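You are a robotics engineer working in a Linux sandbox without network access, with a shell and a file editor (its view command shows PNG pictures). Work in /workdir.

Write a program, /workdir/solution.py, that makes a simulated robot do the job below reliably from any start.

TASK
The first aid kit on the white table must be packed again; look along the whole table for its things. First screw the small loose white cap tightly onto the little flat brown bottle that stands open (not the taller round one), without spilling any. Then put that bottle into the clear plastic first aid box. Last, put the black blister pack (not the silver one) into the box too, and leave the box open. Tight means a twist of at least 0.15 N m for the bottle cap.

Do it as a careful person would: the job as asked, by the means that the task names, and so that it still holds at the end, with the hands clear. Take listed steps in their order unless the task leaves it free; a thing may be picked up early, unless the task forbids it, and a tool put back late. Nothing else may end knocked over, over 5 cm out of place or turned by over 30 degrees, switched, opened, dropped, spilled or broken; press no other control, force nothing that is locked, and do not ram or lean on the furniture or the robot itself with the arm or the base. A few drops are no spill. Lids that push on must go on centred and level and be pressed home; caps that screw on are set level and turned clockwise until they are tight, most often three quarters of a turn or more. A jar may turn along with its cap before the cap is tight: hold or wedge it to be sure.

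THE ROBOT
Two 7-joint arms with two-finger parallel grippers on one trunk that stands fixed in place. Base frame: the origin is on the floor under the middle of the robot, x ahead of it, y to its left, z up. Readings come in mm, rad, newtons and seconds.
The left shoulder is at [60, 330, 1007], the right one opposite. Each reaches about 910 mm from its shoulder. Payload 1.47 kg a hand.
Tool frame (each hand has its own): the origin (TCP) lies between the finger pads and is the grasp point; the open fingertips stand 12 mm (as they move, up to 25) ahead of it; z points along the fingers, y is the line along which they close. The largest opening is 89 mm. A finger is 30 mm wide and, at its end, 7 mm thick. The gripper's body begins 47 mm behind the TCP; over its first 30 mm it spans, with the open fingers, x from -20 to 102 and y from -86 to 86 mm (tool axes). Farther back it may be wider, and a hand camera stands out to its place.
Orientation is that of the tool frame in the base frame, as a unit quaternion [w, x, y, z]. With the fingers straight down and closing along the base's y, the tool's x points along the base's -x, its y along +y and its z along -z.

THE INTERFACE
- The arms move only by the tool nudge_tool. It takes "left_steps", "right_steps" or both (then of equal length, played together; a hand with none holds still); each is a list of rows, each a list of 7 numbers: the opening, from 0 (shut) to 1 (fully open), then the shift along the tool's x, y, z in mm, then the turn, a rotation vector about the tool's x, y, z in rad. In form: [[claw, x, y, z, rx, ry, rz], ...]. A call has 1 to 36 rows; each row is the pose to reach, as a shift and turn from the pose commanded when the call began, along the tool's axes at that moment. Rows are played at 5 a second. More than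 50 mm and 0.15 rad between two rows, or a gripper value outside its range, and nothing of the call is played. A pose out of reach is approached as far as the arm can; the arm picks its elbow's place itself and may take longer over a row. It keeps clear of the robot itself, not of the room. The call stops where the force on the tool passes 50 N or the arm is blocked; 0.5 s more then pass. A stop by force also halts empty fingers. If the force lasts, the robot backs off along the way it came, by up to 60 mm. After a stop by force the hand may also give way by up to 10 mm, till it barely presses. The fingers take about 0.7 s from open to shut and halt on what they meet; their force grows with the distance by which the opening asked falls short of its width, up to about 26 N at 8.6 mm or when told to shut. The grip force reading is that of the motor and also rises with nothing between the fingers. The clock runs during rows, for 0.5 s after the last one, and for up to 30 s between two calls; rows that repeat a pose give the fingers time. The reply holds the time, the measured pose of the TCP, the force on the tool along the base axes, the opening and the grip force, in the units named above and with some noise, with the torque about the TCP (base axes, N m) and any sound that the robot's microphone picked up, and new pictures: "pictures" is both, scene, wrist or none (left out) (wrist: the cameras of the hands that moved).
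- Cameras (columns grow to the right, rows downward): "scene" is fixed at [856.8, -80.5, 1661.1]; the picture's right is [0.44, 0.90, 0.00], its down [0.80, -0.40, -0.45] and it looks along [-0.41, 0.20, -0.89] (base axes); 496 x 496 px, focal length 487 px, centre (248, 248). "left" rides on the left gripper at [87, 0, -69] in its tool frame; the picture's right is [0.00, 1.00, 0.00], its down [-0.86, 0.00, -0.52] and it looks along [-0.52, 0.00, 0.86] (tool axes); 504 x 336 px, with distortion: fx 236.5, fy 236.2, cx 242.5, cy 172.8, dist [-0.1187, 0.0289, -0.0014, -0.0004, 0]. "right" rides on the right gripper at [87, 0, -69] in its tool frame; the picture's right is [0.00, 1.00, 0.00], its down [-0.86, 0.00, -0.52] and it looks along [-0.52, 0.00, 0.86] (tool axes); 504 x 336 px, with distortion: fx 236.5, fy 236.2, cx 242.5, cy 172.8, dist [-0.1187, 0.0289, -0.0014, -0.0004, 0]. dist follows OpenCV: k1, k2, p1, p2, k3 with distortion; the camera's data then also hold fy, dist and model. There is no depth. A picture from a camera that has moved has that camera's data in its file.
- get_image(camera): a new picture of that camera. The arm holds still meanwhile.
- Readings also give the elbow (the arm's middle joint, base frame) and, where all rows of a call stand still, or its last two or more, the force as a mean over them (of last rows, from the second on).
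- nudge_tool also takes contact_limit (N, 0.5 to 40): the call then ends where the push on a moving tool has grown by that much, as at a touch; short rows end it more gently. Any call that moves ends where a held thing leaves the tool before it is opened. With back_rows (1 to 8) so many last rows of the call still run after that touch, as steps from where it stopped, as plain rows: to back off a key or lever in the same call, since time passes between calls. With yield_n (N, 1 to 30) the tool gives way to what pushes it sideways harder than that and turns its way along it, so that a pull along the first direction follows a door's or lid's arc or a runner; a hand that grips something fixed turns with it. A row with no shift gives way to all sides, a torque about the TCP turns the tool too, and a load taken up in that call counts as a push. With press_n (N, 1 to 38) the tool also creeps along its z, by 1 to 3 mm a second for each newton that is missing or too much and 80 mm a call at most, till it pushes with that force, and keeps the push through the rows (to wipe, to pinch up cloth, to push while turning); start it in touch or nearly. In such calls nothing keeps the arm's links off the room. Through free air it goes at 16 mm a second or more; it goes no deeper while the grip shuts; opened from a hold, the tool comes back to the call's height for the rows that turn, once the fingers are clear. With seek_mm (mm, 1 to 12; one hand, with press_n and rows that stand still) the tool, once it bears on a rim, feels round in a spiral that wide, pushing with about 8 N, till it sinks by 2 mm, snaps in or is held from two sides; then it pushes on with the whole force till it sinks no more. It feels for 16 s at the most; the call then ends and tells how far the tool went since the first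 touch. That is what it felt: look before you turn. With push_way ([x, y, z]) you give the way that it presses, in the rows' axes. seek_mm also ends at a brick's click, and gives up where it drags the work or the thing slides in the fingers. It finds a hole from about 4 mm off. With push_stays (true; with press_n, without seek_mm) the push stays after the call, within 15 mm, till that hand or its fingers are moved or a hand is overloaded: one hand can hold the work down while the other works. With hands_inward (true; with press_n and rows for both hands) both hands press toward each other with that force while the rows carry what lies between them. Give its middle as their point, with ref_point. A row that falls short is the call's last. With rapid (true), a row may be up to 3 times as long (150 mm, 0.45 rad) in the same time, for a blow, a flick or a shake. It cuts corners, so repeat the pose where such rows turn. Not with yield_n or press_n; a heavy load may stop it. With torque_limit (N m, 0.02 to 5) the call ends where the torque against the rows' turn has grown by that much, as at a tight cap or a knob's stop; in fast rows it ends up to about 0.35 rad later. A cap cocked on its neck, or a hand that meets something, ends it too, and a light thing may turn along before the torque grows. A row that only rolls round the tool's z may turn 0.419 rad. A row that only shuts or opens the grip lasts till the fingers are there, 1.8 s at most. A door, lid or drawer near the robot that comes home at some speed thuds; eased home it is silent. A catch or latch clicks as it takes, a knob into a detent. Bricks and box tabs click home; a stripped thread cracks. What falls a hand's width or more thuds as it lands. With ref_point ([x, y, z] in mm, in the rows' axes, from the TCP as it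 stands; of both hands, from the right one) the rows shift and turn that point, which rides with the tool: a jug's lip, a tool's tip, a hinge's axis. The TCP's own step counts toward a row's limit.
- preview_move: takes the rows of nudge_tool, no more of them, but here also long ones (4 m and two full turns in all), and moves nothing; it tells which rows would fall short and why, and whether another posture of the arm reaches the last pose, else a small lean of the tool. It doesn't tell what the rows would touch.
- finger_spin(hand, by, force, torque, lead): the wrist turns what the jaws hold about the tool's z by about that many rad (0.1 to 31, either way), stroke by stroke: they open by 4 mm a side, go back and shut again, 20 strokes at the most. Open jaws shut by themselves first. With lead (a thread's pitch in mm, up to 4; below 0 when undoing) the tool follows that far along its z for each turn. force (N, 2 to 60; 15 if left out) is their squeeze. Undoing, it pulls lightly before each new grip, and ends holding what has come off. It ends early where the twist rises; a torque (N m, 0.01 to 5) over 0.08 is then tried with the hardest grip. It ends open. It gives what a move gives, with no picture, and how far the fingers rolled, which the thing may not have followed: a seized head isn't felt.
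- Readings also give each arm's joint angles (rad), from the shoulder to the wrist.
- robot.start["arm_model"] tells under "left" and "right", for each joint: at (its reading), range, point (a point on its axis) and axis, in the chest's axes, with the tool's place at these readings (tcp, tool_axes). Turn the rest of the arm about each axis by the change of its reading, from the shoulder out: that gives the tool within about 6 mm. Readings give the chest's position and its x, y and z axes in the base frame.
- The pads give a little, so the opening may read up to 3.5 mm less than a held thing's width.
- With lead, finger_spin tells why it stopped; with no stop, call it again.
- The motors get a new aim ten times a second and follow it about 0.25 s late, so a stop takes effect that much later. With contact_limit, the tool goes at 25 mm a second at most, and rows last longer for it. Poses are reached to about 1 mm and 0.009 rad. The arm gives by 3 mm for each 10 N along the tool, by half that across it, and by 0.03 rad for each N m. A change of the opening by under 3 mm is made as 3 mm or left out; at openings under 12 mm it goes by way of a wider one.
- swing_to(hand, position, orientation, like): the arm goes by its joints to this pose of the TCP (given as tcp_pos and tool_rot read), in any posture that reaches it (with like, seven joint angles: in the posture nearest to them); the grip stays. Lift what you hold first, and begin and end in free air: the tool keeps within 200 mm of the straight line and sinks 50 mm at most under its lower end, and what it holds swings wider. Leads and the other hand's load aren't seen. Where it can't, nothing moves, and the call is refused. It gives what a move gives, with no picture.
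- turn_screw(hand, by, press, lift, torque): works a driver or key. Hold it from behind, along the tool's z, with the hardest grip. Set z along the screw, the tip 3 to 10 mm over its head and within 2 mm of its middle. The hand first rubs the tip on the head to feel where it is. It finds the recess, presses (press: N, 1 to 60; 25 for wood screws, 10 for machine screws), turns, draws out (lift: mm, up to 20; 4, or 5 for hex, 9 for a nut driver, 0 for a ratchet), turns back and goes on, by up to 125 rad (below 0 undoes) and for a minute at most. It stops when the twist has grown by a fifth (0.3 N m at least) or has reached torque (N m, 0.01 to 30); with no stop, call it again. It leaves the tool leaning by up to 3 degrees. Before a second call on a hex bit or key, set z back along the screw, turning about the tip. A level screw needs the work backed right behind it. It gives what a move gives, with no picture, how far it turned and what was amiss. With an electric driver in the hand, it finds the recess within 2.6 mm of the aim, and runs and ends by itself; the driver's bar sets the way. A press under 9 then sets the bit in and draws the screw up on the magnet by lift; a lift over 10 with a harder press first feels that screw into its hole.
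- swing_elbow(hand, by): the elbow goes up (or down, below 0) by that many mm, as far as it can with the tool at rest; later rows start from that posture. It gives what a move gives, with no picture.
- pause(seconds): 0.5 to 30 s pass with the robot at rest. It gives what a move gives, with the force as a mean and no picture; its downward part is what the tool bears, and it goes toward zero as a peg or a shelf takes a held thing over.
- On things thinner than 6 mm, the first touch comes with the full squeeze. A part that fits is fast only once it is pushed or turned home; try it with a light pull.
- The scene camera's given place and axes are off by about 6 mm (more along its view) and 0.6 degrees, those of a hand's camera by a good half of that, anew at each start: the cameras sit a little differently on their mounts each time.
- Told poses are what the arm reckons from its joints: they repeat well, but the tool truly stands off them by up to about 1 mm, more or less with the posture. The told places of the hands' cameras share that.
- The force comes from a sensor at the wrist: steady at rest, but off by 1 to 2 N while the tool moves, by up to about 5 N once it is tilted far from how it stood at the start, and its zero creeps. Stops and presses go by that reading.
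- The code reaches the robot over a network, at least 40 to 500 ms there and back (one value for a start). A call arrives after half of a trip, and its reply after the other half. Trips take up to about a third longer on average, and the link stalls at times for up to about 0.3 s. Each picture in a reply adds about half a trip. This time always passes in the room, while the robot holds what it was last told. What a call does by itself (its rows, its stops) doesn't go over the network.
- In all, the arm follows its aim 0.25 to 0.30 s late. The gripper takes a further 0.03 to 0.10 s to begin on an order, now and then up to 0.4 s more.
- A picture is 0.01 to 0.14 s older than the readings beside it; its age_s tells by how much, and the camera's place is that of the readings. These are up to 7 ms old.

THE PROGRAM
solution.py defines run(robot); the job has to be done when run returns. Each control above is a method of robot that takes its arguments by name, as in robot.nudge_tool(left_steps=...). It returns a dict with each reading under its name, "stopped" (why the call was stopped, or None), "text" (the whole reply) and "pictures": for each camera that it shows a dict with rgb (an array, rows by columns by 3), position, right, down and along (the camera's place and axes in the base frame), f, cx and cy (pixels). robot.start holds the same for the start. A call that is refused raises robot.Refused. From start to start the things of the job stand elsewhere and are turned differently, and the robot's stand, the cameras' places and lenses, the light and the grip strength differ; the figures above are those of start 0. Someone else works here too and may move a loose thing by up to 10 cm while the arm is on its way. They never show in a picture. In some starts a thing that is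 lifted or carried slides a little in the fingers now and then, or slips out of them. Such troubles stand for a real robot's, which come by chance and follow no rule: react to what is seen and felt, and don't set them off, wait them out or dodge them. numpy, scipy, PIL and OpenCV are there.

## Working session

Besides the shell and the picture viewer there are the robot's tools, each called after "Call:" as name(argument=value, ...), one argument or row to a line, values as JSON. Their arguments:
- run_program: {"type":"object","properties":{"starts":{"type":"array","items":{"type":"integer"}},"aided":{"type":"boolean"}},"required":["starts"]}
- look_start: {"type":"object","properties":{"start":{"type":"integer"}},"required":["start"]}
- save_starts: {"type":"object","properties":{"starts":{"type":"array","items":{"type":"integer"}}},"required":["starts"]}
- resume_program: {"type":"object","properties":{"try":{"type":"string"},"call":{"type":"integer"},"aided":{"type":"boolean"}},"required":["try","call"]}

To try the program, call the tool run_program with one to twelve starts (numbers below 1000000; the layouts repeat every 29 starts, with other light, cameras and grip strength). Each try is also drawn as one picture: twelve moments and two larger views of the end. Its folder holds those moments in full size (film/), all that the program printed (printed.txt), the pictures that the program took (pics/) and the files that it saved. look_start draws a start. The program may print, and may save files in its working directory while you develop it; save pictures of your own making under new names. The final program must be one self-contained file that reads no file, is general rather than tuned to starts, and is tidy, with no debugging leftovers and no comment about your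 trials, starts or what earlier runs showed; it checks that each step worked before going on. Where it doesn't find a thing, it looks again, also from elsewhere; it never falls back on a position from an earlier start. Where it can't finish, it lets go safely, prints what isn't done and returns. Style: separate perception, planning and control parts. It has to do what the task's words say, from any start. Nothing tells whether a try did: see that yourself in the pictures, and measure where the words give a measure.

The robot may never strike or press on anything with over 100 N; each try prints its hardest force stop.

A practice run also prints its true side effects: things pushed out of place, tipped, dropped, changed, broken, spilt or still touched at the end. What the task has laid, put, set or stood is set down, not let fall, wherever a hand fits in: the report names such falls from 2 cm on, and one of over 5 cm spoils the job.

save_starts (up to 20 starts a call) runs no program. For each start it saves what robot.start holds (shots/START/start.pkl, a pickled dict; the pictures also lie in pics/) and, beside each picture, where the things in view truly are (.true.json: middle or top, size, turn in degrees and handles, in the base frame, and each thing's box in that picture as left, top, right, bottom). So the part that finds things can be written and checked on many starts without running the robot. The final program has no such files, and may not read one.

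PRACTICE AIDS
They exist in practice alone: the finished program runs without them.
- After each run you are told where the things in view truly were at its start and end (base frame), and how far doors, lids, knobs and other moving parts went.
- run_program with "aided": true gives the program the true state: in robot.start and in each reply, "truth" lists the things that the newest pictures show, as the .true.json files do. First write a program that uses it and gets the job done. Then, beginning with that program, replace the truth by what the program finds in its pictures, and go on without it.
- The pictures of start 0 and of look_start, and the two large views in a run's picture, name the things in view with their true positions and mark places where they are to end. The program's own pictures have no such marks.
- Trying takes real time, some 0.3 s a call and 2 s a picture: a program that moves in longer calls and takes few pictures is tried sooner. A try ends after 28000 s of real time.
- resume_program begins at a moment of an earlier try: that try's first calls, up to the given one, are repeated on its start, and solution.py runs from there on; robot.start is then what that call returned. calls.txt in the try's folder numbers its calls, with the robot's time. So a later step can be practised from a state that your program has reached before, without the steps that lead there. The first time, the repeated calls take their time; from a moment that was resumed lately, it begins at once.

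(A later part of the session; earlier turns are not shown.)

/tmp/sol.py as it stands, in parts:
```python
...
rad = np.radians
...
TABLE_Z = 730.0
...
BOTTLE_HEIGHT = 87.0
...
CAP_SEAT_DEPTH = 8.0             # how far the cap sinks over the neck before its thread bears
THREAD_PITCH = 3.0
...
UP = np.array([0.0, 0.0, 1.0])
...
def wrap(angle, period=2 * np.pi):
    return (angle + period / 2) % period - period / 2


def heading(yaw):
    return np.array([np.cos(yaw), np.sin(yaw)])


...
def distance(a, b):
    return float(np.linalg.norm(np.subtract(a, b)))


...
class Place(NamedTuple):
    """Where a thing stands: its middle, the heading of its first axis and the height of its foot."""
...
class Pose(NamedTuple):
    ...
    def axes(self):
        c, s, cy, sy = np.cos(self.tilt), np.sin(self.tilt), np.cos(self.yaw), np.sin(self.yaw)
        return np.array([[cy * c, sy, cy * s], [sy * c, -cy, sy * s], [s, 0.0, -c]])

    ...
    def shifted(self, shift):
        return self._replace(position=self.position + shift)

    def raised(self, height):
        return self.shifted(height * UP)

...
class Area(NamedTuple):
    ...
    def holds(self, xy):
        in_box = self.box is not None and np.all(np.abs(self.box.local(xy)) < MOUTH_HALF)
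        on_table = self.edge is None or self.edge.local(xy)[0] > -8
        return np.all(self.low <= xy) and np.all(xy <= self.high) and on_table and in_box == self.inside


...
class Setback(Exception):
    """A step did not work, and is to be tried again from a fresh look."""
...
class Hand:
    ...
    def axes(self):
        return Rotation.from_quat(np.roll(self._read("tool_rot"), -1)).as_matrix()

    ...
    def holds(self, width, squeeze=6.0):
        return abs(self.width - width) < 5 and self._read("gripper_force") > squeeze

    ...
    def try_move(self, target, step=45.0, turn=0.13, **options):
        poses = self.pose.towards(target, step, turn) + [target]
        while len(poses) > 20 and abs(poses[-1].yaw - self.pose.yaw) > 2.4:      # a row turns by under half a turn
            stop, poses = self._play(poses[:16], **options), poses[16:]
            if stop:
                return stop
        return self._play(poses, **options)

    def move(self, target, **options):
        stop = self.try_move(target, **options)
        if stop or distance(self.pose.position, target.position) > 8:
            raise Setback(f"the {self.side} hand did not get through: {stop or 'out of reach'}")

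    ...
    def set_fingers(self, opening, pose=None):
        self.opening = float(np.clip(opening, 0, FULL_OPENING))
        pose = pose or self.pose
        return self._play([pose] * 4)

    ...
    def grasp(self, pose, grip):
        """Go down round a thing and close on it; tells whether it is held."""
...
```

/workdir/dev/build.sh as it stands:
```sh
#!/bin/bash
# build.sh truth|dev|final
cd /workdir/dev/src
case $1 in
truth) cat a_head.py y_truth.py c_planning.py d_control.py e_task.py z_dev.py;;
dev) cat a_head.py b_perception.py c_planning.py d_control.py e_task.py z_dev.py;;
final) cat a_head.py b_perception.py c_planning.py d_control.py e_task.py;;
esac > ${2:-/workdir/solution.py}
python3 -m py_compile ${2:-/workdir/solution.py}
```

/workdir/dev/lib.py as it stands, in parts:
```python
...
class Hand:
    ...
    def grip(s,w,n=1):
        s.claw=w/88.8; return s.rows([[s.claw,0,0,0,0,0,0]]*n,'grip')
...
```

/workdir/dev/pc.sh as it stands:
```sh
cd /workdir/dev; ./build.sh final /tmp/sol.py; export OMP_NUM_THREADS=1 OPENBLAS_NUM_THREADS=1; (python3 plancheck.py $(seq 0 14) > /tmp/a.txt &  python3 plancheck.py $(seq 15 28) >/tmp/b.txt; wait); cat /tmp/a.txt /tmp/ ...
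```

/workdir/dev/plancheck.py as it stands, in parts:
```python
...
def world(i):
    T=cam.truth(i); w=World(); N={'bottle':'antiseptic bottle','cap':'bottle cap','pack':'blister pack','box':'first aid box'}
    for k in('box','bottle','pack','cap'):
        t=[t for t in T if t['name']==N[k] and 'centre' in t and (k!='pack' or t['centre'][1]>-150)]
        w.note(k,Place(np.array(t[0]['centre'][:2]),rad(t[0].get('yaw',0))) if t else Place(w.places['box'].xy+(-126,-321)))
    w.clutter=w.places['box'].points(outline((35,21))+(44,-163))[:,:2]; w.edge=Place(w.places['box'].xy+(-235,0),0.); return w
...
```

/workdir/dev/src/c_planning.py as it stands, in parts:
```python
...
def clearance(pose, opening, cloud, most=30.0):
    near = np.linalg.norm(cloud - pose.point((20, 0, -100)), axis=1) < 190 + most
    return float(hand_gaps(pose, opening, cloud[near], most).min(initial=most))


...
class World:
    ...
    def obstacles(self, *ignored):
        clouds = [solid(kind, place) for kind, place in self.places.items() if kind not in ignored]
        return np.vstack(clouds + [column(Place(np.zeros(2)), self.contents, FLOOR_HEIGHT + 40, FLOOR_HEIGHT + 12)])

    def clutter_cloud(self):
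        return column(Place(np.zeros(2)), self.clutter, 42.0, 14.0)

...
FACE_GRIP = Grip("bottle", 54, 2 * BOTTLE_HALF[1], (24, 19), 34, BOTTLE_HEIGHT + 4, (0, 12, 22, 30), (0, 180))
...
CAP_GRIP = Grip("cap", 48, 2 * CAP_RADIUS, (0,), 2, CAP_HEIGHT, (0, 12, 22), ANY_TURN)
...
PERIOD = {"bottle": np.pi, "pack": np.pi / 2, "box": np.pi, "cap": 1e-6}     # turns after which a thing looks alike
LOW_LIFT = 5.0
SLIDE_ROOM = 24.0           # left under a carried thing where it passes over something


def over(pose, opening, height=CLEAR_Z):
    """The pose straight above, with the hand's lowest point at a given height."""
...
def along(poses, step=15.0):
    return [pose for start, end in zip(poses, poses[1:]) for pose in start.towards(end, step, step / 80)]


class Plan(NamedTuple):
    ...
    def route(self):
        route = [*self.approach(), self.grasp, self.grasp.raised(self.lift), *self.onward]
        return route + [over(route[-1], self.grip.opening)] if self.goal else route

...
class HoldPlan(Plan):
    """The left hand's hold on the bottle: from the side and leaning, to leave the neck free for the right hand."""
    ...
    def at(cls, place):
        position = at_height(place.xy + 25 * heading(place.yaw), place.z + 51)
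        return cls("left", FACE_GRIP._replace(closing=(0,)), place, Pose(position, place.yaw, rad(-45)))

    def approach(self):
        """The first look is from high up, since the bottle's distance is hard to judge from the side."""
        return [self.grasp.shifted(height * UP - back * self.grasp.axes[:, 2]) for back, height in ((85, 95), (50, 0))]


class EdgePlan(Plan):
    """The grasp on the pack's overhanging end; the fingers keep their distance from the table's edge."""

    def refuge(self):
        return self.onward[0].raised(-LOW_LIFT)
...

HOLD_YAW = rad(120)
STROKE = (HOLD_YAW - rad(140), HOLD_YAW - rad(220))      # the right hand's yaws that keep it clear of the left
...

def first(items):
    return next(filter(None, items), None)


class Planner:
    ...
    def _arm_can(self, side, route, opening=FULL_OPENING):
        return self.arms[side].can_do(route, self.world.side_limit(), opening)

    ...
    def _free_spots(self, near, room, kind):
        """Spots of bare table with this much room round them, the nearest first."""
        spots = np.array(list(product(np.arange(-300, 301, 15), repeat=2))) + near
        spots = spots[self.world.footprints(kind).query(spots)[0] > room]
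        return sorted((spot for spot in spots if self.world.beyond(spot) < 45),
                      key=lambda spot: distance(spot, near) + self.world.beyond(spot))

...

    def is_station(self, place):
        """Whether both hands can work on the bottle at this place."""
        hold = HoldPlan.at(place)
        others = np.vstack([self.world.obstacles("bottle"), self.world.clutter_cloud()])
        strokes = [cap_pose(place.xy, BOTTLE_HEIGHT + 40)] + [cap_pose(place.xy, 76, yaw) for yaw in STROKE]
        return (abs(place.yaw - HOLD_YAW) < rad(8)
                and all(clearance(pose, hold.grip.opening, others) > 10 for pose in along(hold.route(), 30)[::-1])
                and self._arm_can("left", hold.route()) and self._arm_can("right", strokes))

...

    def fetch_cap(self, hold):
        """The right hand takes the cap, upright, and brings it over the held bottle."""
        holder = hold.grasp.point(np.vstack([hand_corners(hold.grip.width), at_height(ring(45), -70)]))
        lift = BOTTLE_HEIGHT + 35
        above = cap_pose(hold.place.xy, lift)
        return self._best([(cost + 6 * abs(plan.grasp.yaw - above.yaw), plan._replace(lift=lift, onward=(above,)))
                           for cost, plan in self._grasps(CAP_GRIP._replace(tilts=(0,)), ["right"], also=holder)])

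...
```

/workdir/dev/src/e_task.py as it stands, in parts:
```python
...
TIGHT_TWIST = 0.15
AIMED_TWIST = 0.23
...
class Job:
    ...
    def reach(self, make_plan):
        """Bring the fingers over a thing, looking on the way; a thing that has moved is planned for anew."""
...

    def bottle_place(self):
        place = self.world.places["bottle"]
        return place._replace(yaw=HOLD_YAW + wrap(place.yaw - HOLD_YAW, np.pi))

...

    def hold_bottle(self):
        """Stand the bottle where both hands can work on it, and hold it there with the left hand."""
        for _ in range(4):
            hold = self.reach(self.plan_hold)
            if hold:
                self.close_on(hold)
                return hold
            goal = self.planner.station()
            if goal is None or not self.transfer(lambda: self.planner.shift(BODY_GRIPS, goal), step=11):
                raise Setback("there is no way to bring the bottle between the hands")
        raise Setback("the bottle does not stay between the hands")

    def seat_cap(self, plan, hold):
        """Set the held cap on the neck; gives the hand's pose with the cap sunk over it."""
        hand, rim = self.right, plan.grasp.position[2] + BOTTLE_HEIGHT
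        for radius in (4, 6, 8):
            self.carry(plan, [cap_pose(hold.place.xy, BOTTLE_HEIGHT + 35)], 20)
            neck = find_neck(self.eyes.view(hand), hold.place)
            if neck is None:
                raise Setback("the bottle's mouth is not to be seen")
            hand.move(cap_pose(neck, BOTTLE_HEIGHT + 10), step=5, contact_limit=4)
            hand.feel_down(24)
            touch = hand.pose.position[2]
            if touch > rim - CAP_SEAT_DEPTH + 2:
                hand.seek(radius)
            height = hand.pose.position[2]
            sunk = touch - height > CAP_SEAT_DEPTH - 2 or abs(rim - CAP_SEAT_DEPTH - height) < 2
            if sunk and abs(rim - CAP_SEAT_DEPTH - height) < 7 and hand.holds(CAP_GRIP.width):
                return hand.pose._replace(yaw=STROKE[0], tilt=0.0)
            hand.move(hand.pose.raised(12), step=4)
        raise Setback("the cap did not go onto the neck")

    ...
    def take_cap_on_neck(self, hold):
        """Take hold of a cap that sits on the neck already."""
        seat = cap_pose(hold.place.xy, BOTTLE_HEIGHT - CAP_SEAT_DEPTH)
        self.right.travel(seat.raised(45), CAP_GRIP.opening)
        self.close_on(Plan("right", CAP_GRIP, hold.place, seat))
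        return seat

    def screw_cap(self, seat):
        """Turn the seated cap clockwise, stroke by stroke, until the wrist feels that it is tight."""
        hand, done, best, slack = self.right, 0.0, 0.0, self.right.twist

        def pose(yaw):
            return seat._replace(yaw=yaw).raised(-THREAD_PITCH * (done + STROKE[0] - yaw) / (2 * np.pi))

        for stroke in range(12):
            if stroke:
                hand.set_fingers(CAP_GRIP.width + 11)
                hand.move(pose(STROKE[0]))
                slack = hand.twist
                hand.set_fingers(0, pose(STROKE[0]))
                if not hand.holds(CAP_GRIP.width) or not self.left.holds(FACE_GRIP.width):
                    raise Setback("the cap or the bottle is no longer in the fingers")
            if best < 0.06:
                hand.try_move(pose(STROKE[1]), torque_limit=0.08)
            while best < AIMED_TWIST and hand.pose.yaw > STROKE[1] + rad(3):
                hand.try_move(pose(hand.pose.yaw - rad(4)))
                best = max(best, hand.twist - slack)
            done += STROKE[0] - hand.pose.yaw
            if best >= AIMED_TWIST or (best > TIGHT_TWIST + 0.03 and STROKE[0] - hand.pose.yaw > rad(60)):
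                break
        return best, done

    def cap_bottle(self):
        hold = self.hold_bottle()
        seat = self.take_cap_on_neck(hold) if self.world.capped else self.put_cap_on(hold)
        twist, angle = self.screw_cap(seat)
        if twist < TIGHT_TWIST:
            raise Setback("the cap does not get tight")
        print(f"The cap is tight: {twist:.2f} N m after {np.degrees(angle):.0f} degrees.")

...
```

```bash
cd /workdir/dev; python3 - <<'EOF'
def sub(f,a,b,n=1):
    s=open(f).read(); assert s.count(a)>=1,(f,a); assert n!=1 or s.count(a)==1,(f,a,s.count(a)); open(f,'w').write(s.replace(a,b))
P='src/c_planning.py'; T='src/e_task.py'
sub(P,'''        return [self.grasp.shifted(height * UP - back * self.grasp.axes[:, 2]) for back, height in ((85, 95), (50, 0))]
''','''        return [self.grasp.shifted(height * UP - back * self.grasp.axes[:, 2]) for back, height in ((85, 95), (50, 0))]

    def cap_pose(self, height, xy=None):
        """The right hand's pose at the start of a stroke, with the foot of its cap at a height over the table."""
        place = Place(self.place.xy if xy is None else xy, z=TABLE_Z + height)
        return CAP_GRIP.pose(place, self.grasp.yaw - np.pi + STROKE / 2, 0.0)
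''')
s=open(P).read(); a=s.index("HOLD_YAW = rad(120)"); b=s.index("def first(items)"); open(P,'w').write(s[:a]+s[b:])
sub(P,'''SLIDE_ROOM = 24.0           # left under a carried thing where it passes over something
''','''SLIDE_ROOM = 24.0           # left under a carried thing where it passes over something
HOLD_YAWS = rad([116, 104])  # the sides from which the left hand may hold the bottle
STROKE = rad(80)            # how far the right hand can turn the cap and keep clear of the left
''')
s=open(P).read(); a=s.index("    def is_station(self"); b=s.index("    def fetch_cap(self")
open(P,'w').write(s[:a]+'''    def hold_at(self, place, least_room=10):
        """The left hand's hold on the bottle at a place, if both hands can work on it there."""
        turn = wrap(place.yaw - HOLD_YAWS.mean(), PERIOD["bottle"])
        hold = HoldPlan.at(place._replace(yaw=HOLD_YAWS.mean() + turn))
        others = np.vstack([self.world.obstacles("bottle"), self.world.clutter_cloud()])
        seat = hold.cap_pose(BOTTLE_HEIGHT - CAP_SEAT_DEPTH)
        way = along(hold.route(), 30)[::-1]
        if (abs(turn) < rad(15) and all(clearance(pose, hold.grip.opening, others) > least_room for pose in way)
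                and self._arm_can("left", hold.route())
                and self._arm_can("right", [seat.raised(48), seat, seat._replace(yaw=seat.yaw - STROKE)])):
            return hold
        return None

    def station(self):
        """A place where the bottle can be held and capped even if it stands a little askew, with room to take the cap."""
        between_hands = (self.arms["left"].base + self.arms["right"].base) / 2 + (510, -20)
        cap = self.world.places.get("cap")
        for spot, yaw in product(self._free_spots(between_hands, 60, "bottle")[:300], HOLD_YAWS):
            clear_of_cap = not cap or min(distance(spot + k * heading(yaw), cap.xy) for k in (0, 70, 140)) > 105
            if clear_of_cap and all(self.hold_at(Place(spot, yaw + turn), 13) for turn in rad([-4, 4])):
                return Place(spot, yaw)
        return None

'''+s[b:])
sub(P,"above = cap_pose(hold.place.xy, lift)","above = hold.cap_pose(lift)")
s=open(T).read(); a=s.index("    def bottle_place(self"); b=s.index("    def hold_bottle(self"); open(T,'w').write(s[:a]+s[b:])
sub(T,"hold = self.reach(self.plan_hold)",'hold = self.reach(lambda: self.planner.hold_at(self.world.places["bottle"]))')
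sub(T,"[cap_pose(hold.place.xy, BOTTLE_HEIGHT + 35)]","[hold.cap_pose(BOTTLE_HEIGHT + 35)]")
sub(T,'''            hand.move(cap_pose(neck, BOTTLE_HEIGHT + 10), step=5, contact_limit=4)
''','''            above = hold.cap_pose(BOTTLE_HEIGHT + 10, neck)
            hand.move(above, step=5, contact_limit=4)
''')
sub(T,"return hand.pose._replace(yaw=STROKE[0], tilt=0.0)","return above._replace(position=hand.pose.position)")
sub(T,"seat = cap_pose(hold.place.xy, BOTTLE_HEIGHT - CAP_SEAT_DEPTH)","seat = hold.cap_pose(BOTTLE_HEIGHT - CAP_SEAT_DEPTH)")
s=open(T).read(); a=s.index("    def screw_cap(self"); b=s.index("    def cap_bottle(self")
open(T,'w').write(s[:a]+'''    def screw_cap(self, seat):
        """Turn the seated cap clockwise, stroke by stroke, until the wrist feels that it is tight."""
        hand, done, best, slack = self.right, 0.0, 0.0, self.right.twist

        def pose(turn):
            return seat._replace(yaw=seat.yaw - turn).raised(-THREAD_PITCH * (done + turn) / (2 * np.pi))

        def turn():
            return seat.yaw - hand.pose.yaw

        for stroke in range(12):
            if stroke:
                hand.set_fingers(CAP_GRIP.width + 11)
                hand.move(pose(0))
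                slack = hand.twist
                hand.set_fingers(0, pose(0))
                if not hand.holds(CAP_GRIP.width) or not self.left.holds(FACE_GRIP.width):
                    raise Setback("the cap or the bottle is no longer in the fingers")
            if best < 0.06:
                hand.try_move(pose(STROKE), torque_limit=0.08)
            while best < AIMED_TWIST and turn() < STROKE - rad(3):
                hand.try_move(pose(turn() + rad(4)))
                best = max(best, hand.twist - slack)
            done += turn()
            if best >= AIMED_TWIST or (best > TIGHT_TWIST + 0.03 and turn() > rad(60)):
                break
        return best, done

'''+s[b:])
EOF
grep -n "HOLD_YAW\b\|STROKE\[" src/*.py; ./pc.sh | cut -c1-100
```

```text
0 (736,211) W (585,-5) | r w28/34 y77 t0>y116 n2 | cap True | B l w28/34 y-64 t12>y1 n5 4s (38,-74) 
1 (686,261) W (540,55) | r w28/34 y58 t0>y116 n2 | cap True | B l w28/34 y-64 t0>y1 n5 4s (38,-74) 3
2 (736,211) W (555,-20) | l w28/34 y-73 t0>y-64 n2 | cap True | B l w28/34 y-64 t12>y1 n5 3s (38,-74
3 (736,211) W (555,-20) | r w28/34 y59 t0>y116 n3 | cap True | B l w28/34 y-64 t12>y1 n5 3s (38,-74)
4 (636,211) W (495,-5) | r w52/34 y15 t12>y26 n3 | cap True | B l w28/34 y-64 t0>y1 n5 4s (38,-74) 3
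5 (686,211) W (540,-5) | l w28/34 y-26 t0>y-64 n2 | cap True | B l w28/34 y-64 t0>y1 n5 4s (38,-74) 
6 (736,211) W (585,-5) | r w28/34 y52 t0>y116 n2 | cap True | B l w28/34 y-64 t12>y1 n5 3s (38,-74) 
7 (686,211) W (540,-5) | r w28/34 y53 t0>y116 n3 | cap True | B l w28/34 y-64 t0>y1 n5 4s (38,-74) 3
8 (786,211) W (570,-20) | l w28/34 y52 t0>y116 n2 | cap True | B l w28/44 y-64 t22>y1 n5 3s (38,-74)
9 (536,211) W (540,-140) | r w28/34 y-13 t0>y-76 n2 | cap True | B l w28/34 y-76 t0>y1 n5 4s (38,-74
10 (786,261) W (570,-5) | r w28/34 y63 t0>y116 n2 | cap True | B l w28/44 y-64 t22>y1 n5 3s (38,-74)
11 (736,211) W (555,-20) | l w28/34 y-108 t0>y-64 n2 | cap True | B l w28/34 y-64 t12>y1 n5 3s (38,-
12 (636,211) W (495,-5) | l w52/34 y2 t0>y26 n3 | cap True | B l w28/34 y-64 t0>y1 n5 4s (38,-74) 3 
13 (736,211) W (570,-5) | r w28/34 y31 t0>y116 n2 | cap True | B l w28/34 y-64 t12>y1 n5 3s (38,-74)
14 (786,211) W (570,-20) | r w28/34 y69 t0>y116 n3 | cap True | B l w28/44 y-64 t22>y1 n5 3s (38,-74
15 (736,211) W (570,-5) | l w28/34 y-52 t0>y-64 n2 | cap True | B l w28/34 y-64 t12>y1 n5 4s (38,-74
16 (786,211) W (585,-20) | l w28/34 y-59 t22>y-64 n2 | cap True | B l w28/44 y-64 t22>y1 n5 3s (38,-
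17 (786,211) W (585,-20) | l w28/34 y34 t0>y116 n2 | cap True | B l w28/44 y-64 t22>y1 n5 3s (38,-74
18 (686,211) W (540,-5) | l w28/34 y38 t0>y116 n2 | cap True | B l w28/34 y-64 t0>y1 n5 4s (38,-74) 
19 (736,211) W (585,-5) | r w28/34 y-36 t0>y-64 n3 | cap True | B l w28/34 y-64 t12>y1 n5 4s (38,-74
20 (736,261) W (570,40) | l w52/34 y19 t0>y26 n2 | cap True | B l w28/34 y-64 t12>y1 n5 4s (38,-74) 
21 (736,211) W (585,-5) | r w28/34 y60 t30>y116 n3 | cap True | B l w28/34 y-64 t12>y1 n5 4s (38,-74
22 (686,211) W (540,-5) | l w28/34 y19 t0>y-64 n2 | cap True | B l w28/34 y-64 t0>y1 n5 4s (38,-74) 
23 (736,211) W (600,-5) | r w28/34 y-70 t0>y-64 n3 | cap True | B l w28/34 y-64 t12>y1 n5 4s (38,-74
24 (736,261) W (570,40) | l w28/34 y24 t0>y-64 n2 | cap True | B l w28/34 y-64 t12>y1 n5 4s (38,-74)
25 (736,211) W (570,-5) | l w28/34 y-1 t0>y-64 n2 | cap True | B l w28/34 y-64 t12>y1 n5 4s (38,-74)
26 (686,211) W (540,-5) | l w28/34 y4 t0>y-64 n2 | cap True | B l w28/34 y-64 t0>y1 n5 4s (38,-74) 3
27 (736,211) W (570,-5) | l w28/34 y-21 t0>y-64 n2 | cap True | B l w28/34 y-64 t12>y1 n5 3s (38,-74
28 (686,211) W (540,-5) | r w28/34 y25 t0>y-64 n3 | cap True | B l w28/34 y-64 t0>y1 n5 4s (38,-74) 
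```

```bash
cd /workdir/dev; ./build.sh dev; grep -c . ../solution.py
```

```text
1534
```

Call:
run_program(
  starts=[38,56,51,33,37,49],
  aided=true,
)

```text
start 38: the program ran to its end; ended at 301 s after 188 calls; force stops 0; side effects: none; picture: runs/033_start38/film.png
truly, at the start (base frame, mm): antiseptic bottle middle [632.0, -173.0, 773.0], turned -13.0 degrees; first aid box middle [536.0, 211.0, 770.0], turned 1.0 degrees; blister pack middle [363.0, 403.0, 732.0], turned 61.0 degrees; hand gel pump bottle pump middle [362.0, -625.0, 928.0], slid to -0.0 (shut 0.0, open 13.0); lid middle [360.0, -720.0, 940.0], turned 100.0 degrees; lid middle [455.0, -590.0, 859.0], turned 80.0 degrees; hand gel pump bottle middle [360.0, -615.0, 818.0], turned 100.0 degrees; water bottle middle [360.0, -720.0, 836.0], turned 100.0 degrees; surgical tape roll middle [489.0, 130.0, 757.0], turned 90.0 degrees; gauze bandage middle [494.0, 217.0, 751.0]; medicine bottle middle [455.0, -590.0, 798.0], turned 80.0 degrees; first aid lid middle [536.0, 210.0, 736.0], turned -179.0 degrees; cotton wool roll middle [537.0, 288.0, 753.0]; rubber stamp middle [350.0, -525.0, 769.0], turned 80.0 degrees; crepe bandage middle [580.0, 48.0, 750.0]; tumbler middle [450.0, -700.0, 776.0], turned 0.0 degrees
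truly, at the end (base frame, mm): antiseptic bottle middle [533.0, -141.0, 773.0], turned -81.0 degrees; first aid box middle [536.0, 211.0, 770.0], turned 1.0 degrees; blister pack middle [363.0, 403.0, 732.0], turned 61.0 degrees; cotton wool roll middle [537.0, 288.0, 753.0]; contents list middle [385.0, -345.0, 731.0], its own corners [[338.0, -422.0, 730.0], [443.0, -415.0, 730.0], [432.0, -268.0, 730.0], [328.0, -275.0, 731.0]], 100% lying open; gauze bandage middle [494.0, 217.0, 751.0]; blister pack middle [495.0, -310.0, 732.0], turned 14.0 degrees; Monday lid middle [572.0, -322.0, 754.0], turned to -0.0 degrees (shut 0.0, open 125.0); tweezer arm middle [507.0, -391.0, 735.0], turned to -0.0 degrees (shut 0.0, open 2.0); tweezers middle [500.0, -390.0, 732.0], turned 84.0 degrees; lid middle [455.0, -590.0, 859.0], turned 80.0 degrees; Tuesday lid middle [598.0, -321.0, 754.0], turned to -0.0 degrees (shut 0.0, open 125.0); first aid lid middle [536.0, 210.0, 736.0], turned -179.0 degrees; hand gel pump bottle pump middle [362.0, -625.0, 928.0], slid to -0.0 (shut 0.0, open 13.0); Wednesday lid middle [624.0, -320.0, 754.0], turned to -0.0 degrees (shut 0.0, open 125.0); surgical tape roll middle [489.0, 130.0, 757.0], turned 90.0 degrees
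truly, parts that move: hand gel pump bottle pump slides from 0 (shut) to 13 (open) mm: -0 at the start, -0 to -0 on the way, -0 at the end; Monday lid turns from 0 (shut) to 125 (open) degrees: -0 at the start, -0 to -0 on the way, -0 at the end; tweezer arm turns from 0 (shut) to 2 (open) degrees: -0 at the start, -0 to -0 on the way, -0 at the end; Tuesday lid turns from 0 (shut) to 125 (open) degrees: -0 at the start, -0 to -0 on the way, -0 at the end; Wednesday lid turns from 0 (shut) to 125 (open) degrees: -0 at the start, -0 to -0 on the way, -0 at the end; Saturday lid turns from 0 (shut) to 125 (open) degrees: -0 at the start, -0 to -0 on the way, -0 at the end; Sunday lid turns from 0 (shut) to 125 (open) degrees: -0 at the start, -0 to -0 on the way, -0 at the end; Friday lid turns from 0 (shut) to 125 (open) degrees: -0 at the start, -0 to -0 on the way, -0 at the end
Attempt 1: swing_to was refused: it found no way there; nothing moved.
Attempt 2: the cap had to be moved within reach.
Attempt 3: the right hand did not get through: out of reach.
Attempt 4: the right hand did not get through: out of reach.
Attempt 5: the right hand did not get through: out of reach.
Not done: screw the cap onto the bottle; put the bottle into the box; put the black blister pack into the box.

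start 56: the program ran to its end; ended at 322 s after 164 calls; force stops 0; side effects: none; picture: runs/033_start56/film.png
truly, at the start (base frame, mm): antiseptic bottle middle [556.0, 139.0, 773.0], turned -21.0 degrees; first aid box middle [736.0, 211.0, 770.0], turned 1.0 degrees; blister pack middle [582.0, 300.0, 732.0], turned 178.0 degrees; bottle cap middle [610.0, -110.0, 737.0], turned 0.0 degrees; contents list middle [585.0, -345.0, 731.0], its own corners [[538.0, -422.0, 730.0], [643.0, -415.0, 730.0], [632.0, -268.0, 730.0], [528.0, -275.0, 731.0]], 100% lying open
truly, at the end (base frame, mm): antiseptic bottle middle [776.0, 138.0, 779.0], turned 1.0 degrees; first aid box middle [736.0, 211.0, 770.0], turned 1.0 degrees; blister pack middle [757.0, 209.0, 738.0], turned 179.0 degrees; contents list middle [585.0, -345.0, 731.0], its own corners [[538.0, -422.0, 730.0], [643.0, -415.0, 730.0], [632.0, -268.0, 730.0], [528.0, -275.0, 731.0]], 100% lying open; rubber stamp middle [550.0, -525.0, 769.0], turned 80.0 degrees; hand gel pump bottle middle [560.0, -615.0, 818.0], turned 100.0 degrees; gauze bandage middle [694.0, 217.0, 751.0]; blister pack middle [695.0, -310.0, 732.0], turned 14.0 degrees; inspection card middle [655.0, -485.0, 730.0], its own corners [[602.0, -528.0, 730.0], [712.0, -522.0, 730.0], [708.0, -442.0, 730.0], [598.0, -448.0, 730.0]], 100% lying open; tweezer arm middle [707.0, -391.0, 735.0], turned to -0.0 degrees (shut 0.0, open 2.0); cotton wool roll middle [737.0, 288.0, 753.0]; tweezers middle [700.0, -390.0, 732.0], turned 84.0 degrees; surgical tape roll middle [689.0, 130.0, 757.0], turned 90.0 degrees; medicine bottle middle [655.0, -590.0, 798.0], turned 80.0 degrees; first aid lid middle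 [735.0, 210.0, 736.0], turned -179.0 degrees; Monday lid middle [772.0, -322.0, 754.0], turned to -0.0 degrees (shut 0.0, open 125.0)
truly, parts that move: tweezer arm turns from 0 (shut) to 2 (open) degrees: -0 at the start, -0 to -0 on the way, -0 at the end; Monday lid turns from 0 (shut) to 125 (open) degrees: -0 at the start, -0 to -0 on the way, -0 at the end; Tuesday lid turns from 0 (shut) to 125 (open) degrees: -0 at the start, -0 to -0 on the way, -0 at the end; Wednesday lid turns from 0 (shut) to 125 (open) degrees: -0 at the start, -0 to -0 on the way, -0 at the end; Thursday lid turns from 0 (shut) to 125 (open) degrees: -0 at the start, -0 to -0 on the way, -0 at the end; Friday lid turns from 0 (shut) to 125 (open) degrees: -0 at the start, -0 to -0 on the way, -0 at the end; Saturday lid turns from 0 (shut) to 125 (open) degrees: -0 at the start, -0 to -0 on the way, -0 at the end; hand gel pump bottle pump slides from 0 (shut) to 13 (open) mm: -0 at the start, -0 to -0 on the way, -0 at the end
The cap is tight: 0.26 N m after 353 degrees.
The kit is packed.

start 51: the program ran to its end; ended at 334 s after 167 calls; force stops 0; side effects: none; picture: runs/033_start51/film.png
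truly, at the start (base frame, mm): antiseptic bottle middle [524.0, 96.0, 773.0], turned 19.0 degrees; first aid box middle [686.0, 211.0, 770.0], turned 1.0 degrees; blister pack middle [503.0, 374.0, 732.0], turned 124.0 degrees; bottle cap middle [560.0, -110.0, 737.0], turned 0.0 degrees; surgical tape roll middle [639.0, 130.0, 757.0], turned 90.0 degrees
truly, at the end (base frame, mm): antiseptic bottle middle [724.0, 138.0, 779.0], turned 1.0 degrees; first aid box middle [686.0, 211.0, 770.0], turned 1.0 degrees; blister pack middle [706.0, 210.0, 738.0], turned 92.0 degrees; contents list middle [535.0, -345.0, 731.0], its own corners [[488.0, -422.0, 730.0], [593.0, -415.0, 730.0], [582.0, -268.0, 730.0], [478.0, -275.0, 731.0]], 100% lying open; rubber stamp middle [500.0, -525.0, 769.0], turned 80.0 degrees; blister pack middle [645.0, -310.0, 732.0], turned 14.0 degrees; gauze bandage middle [644.0, 217.0, 751.0]; cotton wool roll middle [687.0, 288.0, 753.0]; hand gel pump bottle middle [510.0, -615.0, 818.0], turned 100.0 degrees; inspection card middle [605.0, -485.0, 730.0], its own corners [[552.0, -528.0, 730.0], [662.0, -522.0, 730.0], [658.0, -442.0, 730.0], [548.0, -448.0, 730.0]], 100% lying open; surgical tape roll middle [639.0, 130.0, 757.0], turned 90.0 degrees; bottle cap middle [724.0, 138.0, 819.0], turned 81.0 degrees; first aid lid middle [686.0, 210.0, 736.0], turned -179.0 degrees
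truly, parts that move: tweezer arm turns from 0 (shut) to 2 (open) degrees: -0 at the start, -0 to -0 on the way, -0 at the end; Monday lid turns from 0 (shut) to 125 (open) degrees: -0 at the start, -0 to -0 on the way, -0 at the end; Tuesday lid turns from 0 (shut) to 125 (open) degrees: -0 at the start, -0 to -0 on the way, -0 at the end; Sunday lid turns from 0 (shut) to 125 (open) degrees: -0 at the start, -0 to -0 on the way, -0 at the end; Wednesday lid turns from 0 (shut) to 125 (open) degrees: -0 at the start, -0 to -0 on the way, -0 at the end; Thursday lid turns from 0 (shut) to 125 (open) degrees: -0 at the start, -0 to -0 on the way, -0 at the end; Friday lid turns from 0 (shut) to 125 (open) degrees: -0 at the start, -0 to -0 on the way, -0 at the end; Saturday lid turns from 0 (shut) to 125 (open) degrees: -0 at the start, -0 to -0 on the way, -0 at the end
The cap is tight: 0.23 N m after 351 degrees.
The kit is packed.

start 33: the program ran to its end; ended at 358 s after 180 calls; force stops 0; side effects: none; picture: runs/033_start33/film.png
truly, at the start (base frame, mm): antiseptic bottle middle [746.0, -43.0, 773.0], turned -75.0 degrees; first aid box middle [636.0, 211.0, 770.0], turned 1.0 degrees; blister pack middle [456.0, 392.0, 732.0], turned 88.0 degrees; bottle cap middle [510.0, -110.0, 737.0], turned 0.0 degrees; contents list middle [485.0, -345.0, 731.0], its own corners [[438.0, -422.0, 730.0], [543.0, -415.0, 730.0], [532.0, -268.0, 730.0], [428.0, -275.0, 731.0]], 100% lying open; blister pack middle [595.0, -310.0, 732.0], turned 14.0 degrees; gauze bandage middle [594.0, 217.0, 751.0]; surgical tape roll middle [589.0, 130.0, 757.0], turned 90.0 degrees; Monday lid middle [672.0, -322.0, 754.0], turned to -0.0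 degrees (shut 0.0, open 125.0); cotton wool roll middle [637.0, 288.0, 753.0]; tweezer arm middle [607.0, -391.0, 735.0], turned to -0.0 degrees (shut 0.0, open 2.0); tweezers middle [600.0, -390.0, 732.0], turned 84.0 degrees; Tuesday lid middle [698.0, -321.0, 754.0], turned to -0.0 degrees (shut 0.0, open 125.0); first aid lid middle [636.0, 210.0, 736.0], turned -179.0 degrees; Wednesday lid middle [724.0, -320.0, 754.0], turned to -0.0 degrees (shut 0.0, open 125.0); rubber stamp middle [450.0, -525.0, 769.0], turned 80.0 degrees
truly, at the end (base frame, mm): antiseptic bottle middle [675.0, 137.0, 779.0], turned 1.0 degrees; first aid box middle [636.0, 211.0, 770.0], turned 1.0 degrees; blister pack middle [655.0, 211.0, 738.0], turned 92.0 degrees; contents list middle [485.0, -345.0, 731.0], its own corners [[438.0, -422.0, 730.0], [543.0, -415.0, 730.0], [532.0, -268.0, 730.0], [428.0, -275.0, 731.0]], 100% lying open; gauze bandage middle [594.0, 217.0, 751.0]; blister pack middle [595.0, -310.0, 732.0], turned 14.0 degrees; rubber stamp middle [450.0, -525.0, 769.0], turned 80.0 degrees; cotton wool roll middle [637.0, 288.0, 753.0]; tweezer arm middle [607.0, -391.0, 735.0], turned to -0.0 degrees (shut 0.0, open 2.0); inspection card middle [555.0, -485.0, 730.0], its own corners [[502.0, -528.0, 730.0], [612.0, -522.0, 730.0], [608.0, -442.0, 730.0], [498.0, -448.0, 730.0]], 100% lying open; surgical tape roll middle [589.0, 130.0, 757.0], turned 90.0 degrees; bottle cap middle [675.0, 137.0, 819.0], turned 78.0 degrees; hand gel pump bottle middle [460.0, -615.0, 818.0], turned 100.0 degrees; first aid lid middle [635.0, 210.0, 736.0], turned -179.0 degrees; medicine bottle middle [555.0, -590.0, 798.0], turned 80.0 degrees; wipe sachet middle [744.0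, 307.0, 732.0]
truly, parts that move: Monday lid turns from 0 (shut) to 125 (open) degrees: -0 at the start, -0 to -0 on the way, -0 at the end; tweezer arm turns from 0 (shut) to 2 (open) degrees: -0 at the start, -0 to -0 on the way, -0 at the end; Tuesday lid turns from 0 (shut) to 125 (open) degrees: -0 at the start, -0 to -0 on the way, -0 at the end; Wednesday lid turns from 0 (shut) to 125 (open) degrees: -0 at the start, -0 to -0 on the way, -0 at the end; Thursday lid turns from 0 (shut) to 125 (open) degrees: -0 at the start, -0 to -0 on the way, -0 at the end; Friday lid turns from 0 (shut) to 125 (open) degrees: -0 at the start, -0 to -0 on the way, -0 at the end; Saturday lid turns from 0 (shut) to 125 (open) degrees: -0 at the start, -0 to -0 on the way, -0 at the end; Sunday lid turns from 0 (shut) to 125 (open) degrees: -0 at the start, -0 to -0 on the way, -0 at the end
The cap is tight: 0.24 N m after 354 degrees.
The kit is packed.

start 37: the program ran to its end; ended at 305 s after 169 calls; force stops 0; side effects: none; picture: runs/033_start37/film.png
truly, at the start (base frame, mm): antiseptic bottle middle [599.0, 179.0, 773.0], turned 52.0 degrees; first aid box middle [786.0, 211.0, 770.0], turned 1.0 degrees; blister pack middle [686.0, 426.0, 732.0], turned -62.0 degrees; gauze bandage middle [744.0, 217.0, 751.0]
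truly, at the end (base frame, mm): antiseptic bottle middle [825.0, 140.0, 779.0], turned -179.0 degrees; first aid box middle [786.0, 211.0, 770.0], turned 1.0 degrees; blister pack middle [808.0, 216.0, 738.0], turned -87.0 degrees; contents list middle [635.0, -345.0, 731.0], its own corners [[588.0, -422.0, 730.0], [693.0, -415.0, 730.0], [682.0, -268.0, 730.0], [578.0, -275.0, 731.0]], 100% lying open; gauze bandage middle [744.0, 217.0, 751.0]; blister pack middle [745.0, -310.0, 732.0], turned 14.0 degrees; cotton wool roll middle [787.0, 288.0, 753.0]; surgical tape roll middle [739.0, 130.0, 757.0], turned 90.0 degrees
truly, parts that move: tweezer arm turns from 0 (shut) to 2 (open) degrees: -0 at the start, -0 to -0 on the way, -0 at the end; Thursday lid turns from 0 (shut) to 125 (open) degrees: -0 at the start, -0 to -0 on the way, -0 at the end; Friday lid turns from 0 (shut) to 125 (open) degrees: -0 at the start, -0 to -0 on the way, -0 at the end; Saturday lid turns from 0 (shut) to 125 (open) degrees: -0 at the start, -0 to -0 on the way, -0 at the end; Sunday lid turns from 0 (shut) to 125 (open) degrees: -0 at the start, -0 to -0 on the way, -0 at the end; Monday lid turns from 0 (shut) to 125 (open) degrees: -0 at the start, -0 to -0 on the way, -0 at the end; Tuesday lid turns from 0 (shut) to 125 (open) degrees: -0 at the start, -0 to -0 on the way, -0 at the end; Wednesday lid turns from 0 (shut) to 125 (open) degrees: -0 at the start, -0 to -0 on the way, -0 at the end
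The cap is tight: 0.25 N m after 353 degrees.
The kit is packed.

start 49: the program ran to its end; ended at 333 s after 169 calls; force stops 0; side effects: none; picture: runs/033_start49/film.png
truly, at the start (base frame, mm): antiseptic bottle middle [612.0, 219.0, 773.0], turned 109.0 degrees; first aid box middle [736.0, 261.0, 770.0], turned 1.0 degrees; blister pack middle [625.0, 451.0, 732.0], turned -67.0 degrees; bottle cap middle [610.0, -60.0, 737.0], turned 0.0 degrees
truly, at the end (base frame, mm): antiseptic bottle middle [777.0, 188.0, 779.0], turned -179.0 degrees; first aid box middle [736.0, 261.0, 770.0], turned 1.0 degrees; blister pack middle [759.0, 260.0, 738.0], turned -89.0 degrees; rubber stamp middle [550.0, -475.0, 769.0], turned 80.0 degrees; contents list middle [585.0, -295.0, 731.0], its own corners [[538.0, -372.0, 730.0], [643.0, -365.0, 730.0], [632.0, -218.0, 730.0], [528.0, -225.0, 731.0]], 100% lying open; hand gel pump bottle middle [560.0, -565.0, 818.0], turned 100.0 degrees; gauze bandage middle [695.0, 267.0, 751.0]; inspection card middle [655.0, -435.0, 730.0], its own corners [[602.0, -478.0, 730.0], [712.0, -472.0, 730.0], [708.0, -392.0, 730.0], [598.0, -398.0, 730.0]], 100% lying open; surgical tape roll middle [689.0, 180.0, 757.0], turned 90.0 degrees; blister pack middle [695.0, -260.0, 732.0], turned 14.0 degrees; tweezer arm middle [707.0, -341.0, 735.0], turned to -0.0 degrees (shut 0.0, open 2.0); tweezers middle [700.0, -340.0, 732.0], turned 84.0 degrees; cotton wool roll middle [737.0, 338.0, 753.0]; bottle cap middle [777.0, 188.0, 819.0], turned 66.0 degrees; first aid lid middle [735.0, 260.0, 736.0], turned -179.0 degrees; Monday lid middle [772.0, -272.0, 754.0], turned to -0.0 degrees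 (shut 0.0, open 125.0)
truly, parts that move: tweezer arm turns from 0 (shut) to 2 (open) degrees: -0 at the start, -0 to -0 on the way, -0 at the end; Monday lid turns from 0 (shut) to 125 (open) degrees: -0 at the start, -0 to -0 on the way, -0 at the end; Tuesday lid turns from 0 (shut) to 125 (open) degrees: -0 at the start, -0 to -0 on the way, -0 at the end; Wednesday lid turns from 0 (shut) to 125 (open) degrees: -0 at the start, -0 to -0 on the way, -0 at the end; Thursday lid turns from 0 (shut) to 125 (open) degrees: -0 at the start, -0 to -0 on the way, -0 at the end; Friday lid turns from 0 (shut) to 125 (open) degrees: -0 at the start, -0 to -0 on the way, -0 at the end; Saturday lid turns from 0 (shut) to 125 (open) degrees: -0 at the start, -0 to -0 on the way, -0 at the end; Sunday lid turns from 0 (shut) to 125 (open) degrees: -0 at the start, -0 to -0 on the way, -0 at the end
The cap is tight: 0.23 N m after 351 degrees.
The kit is packed.
```

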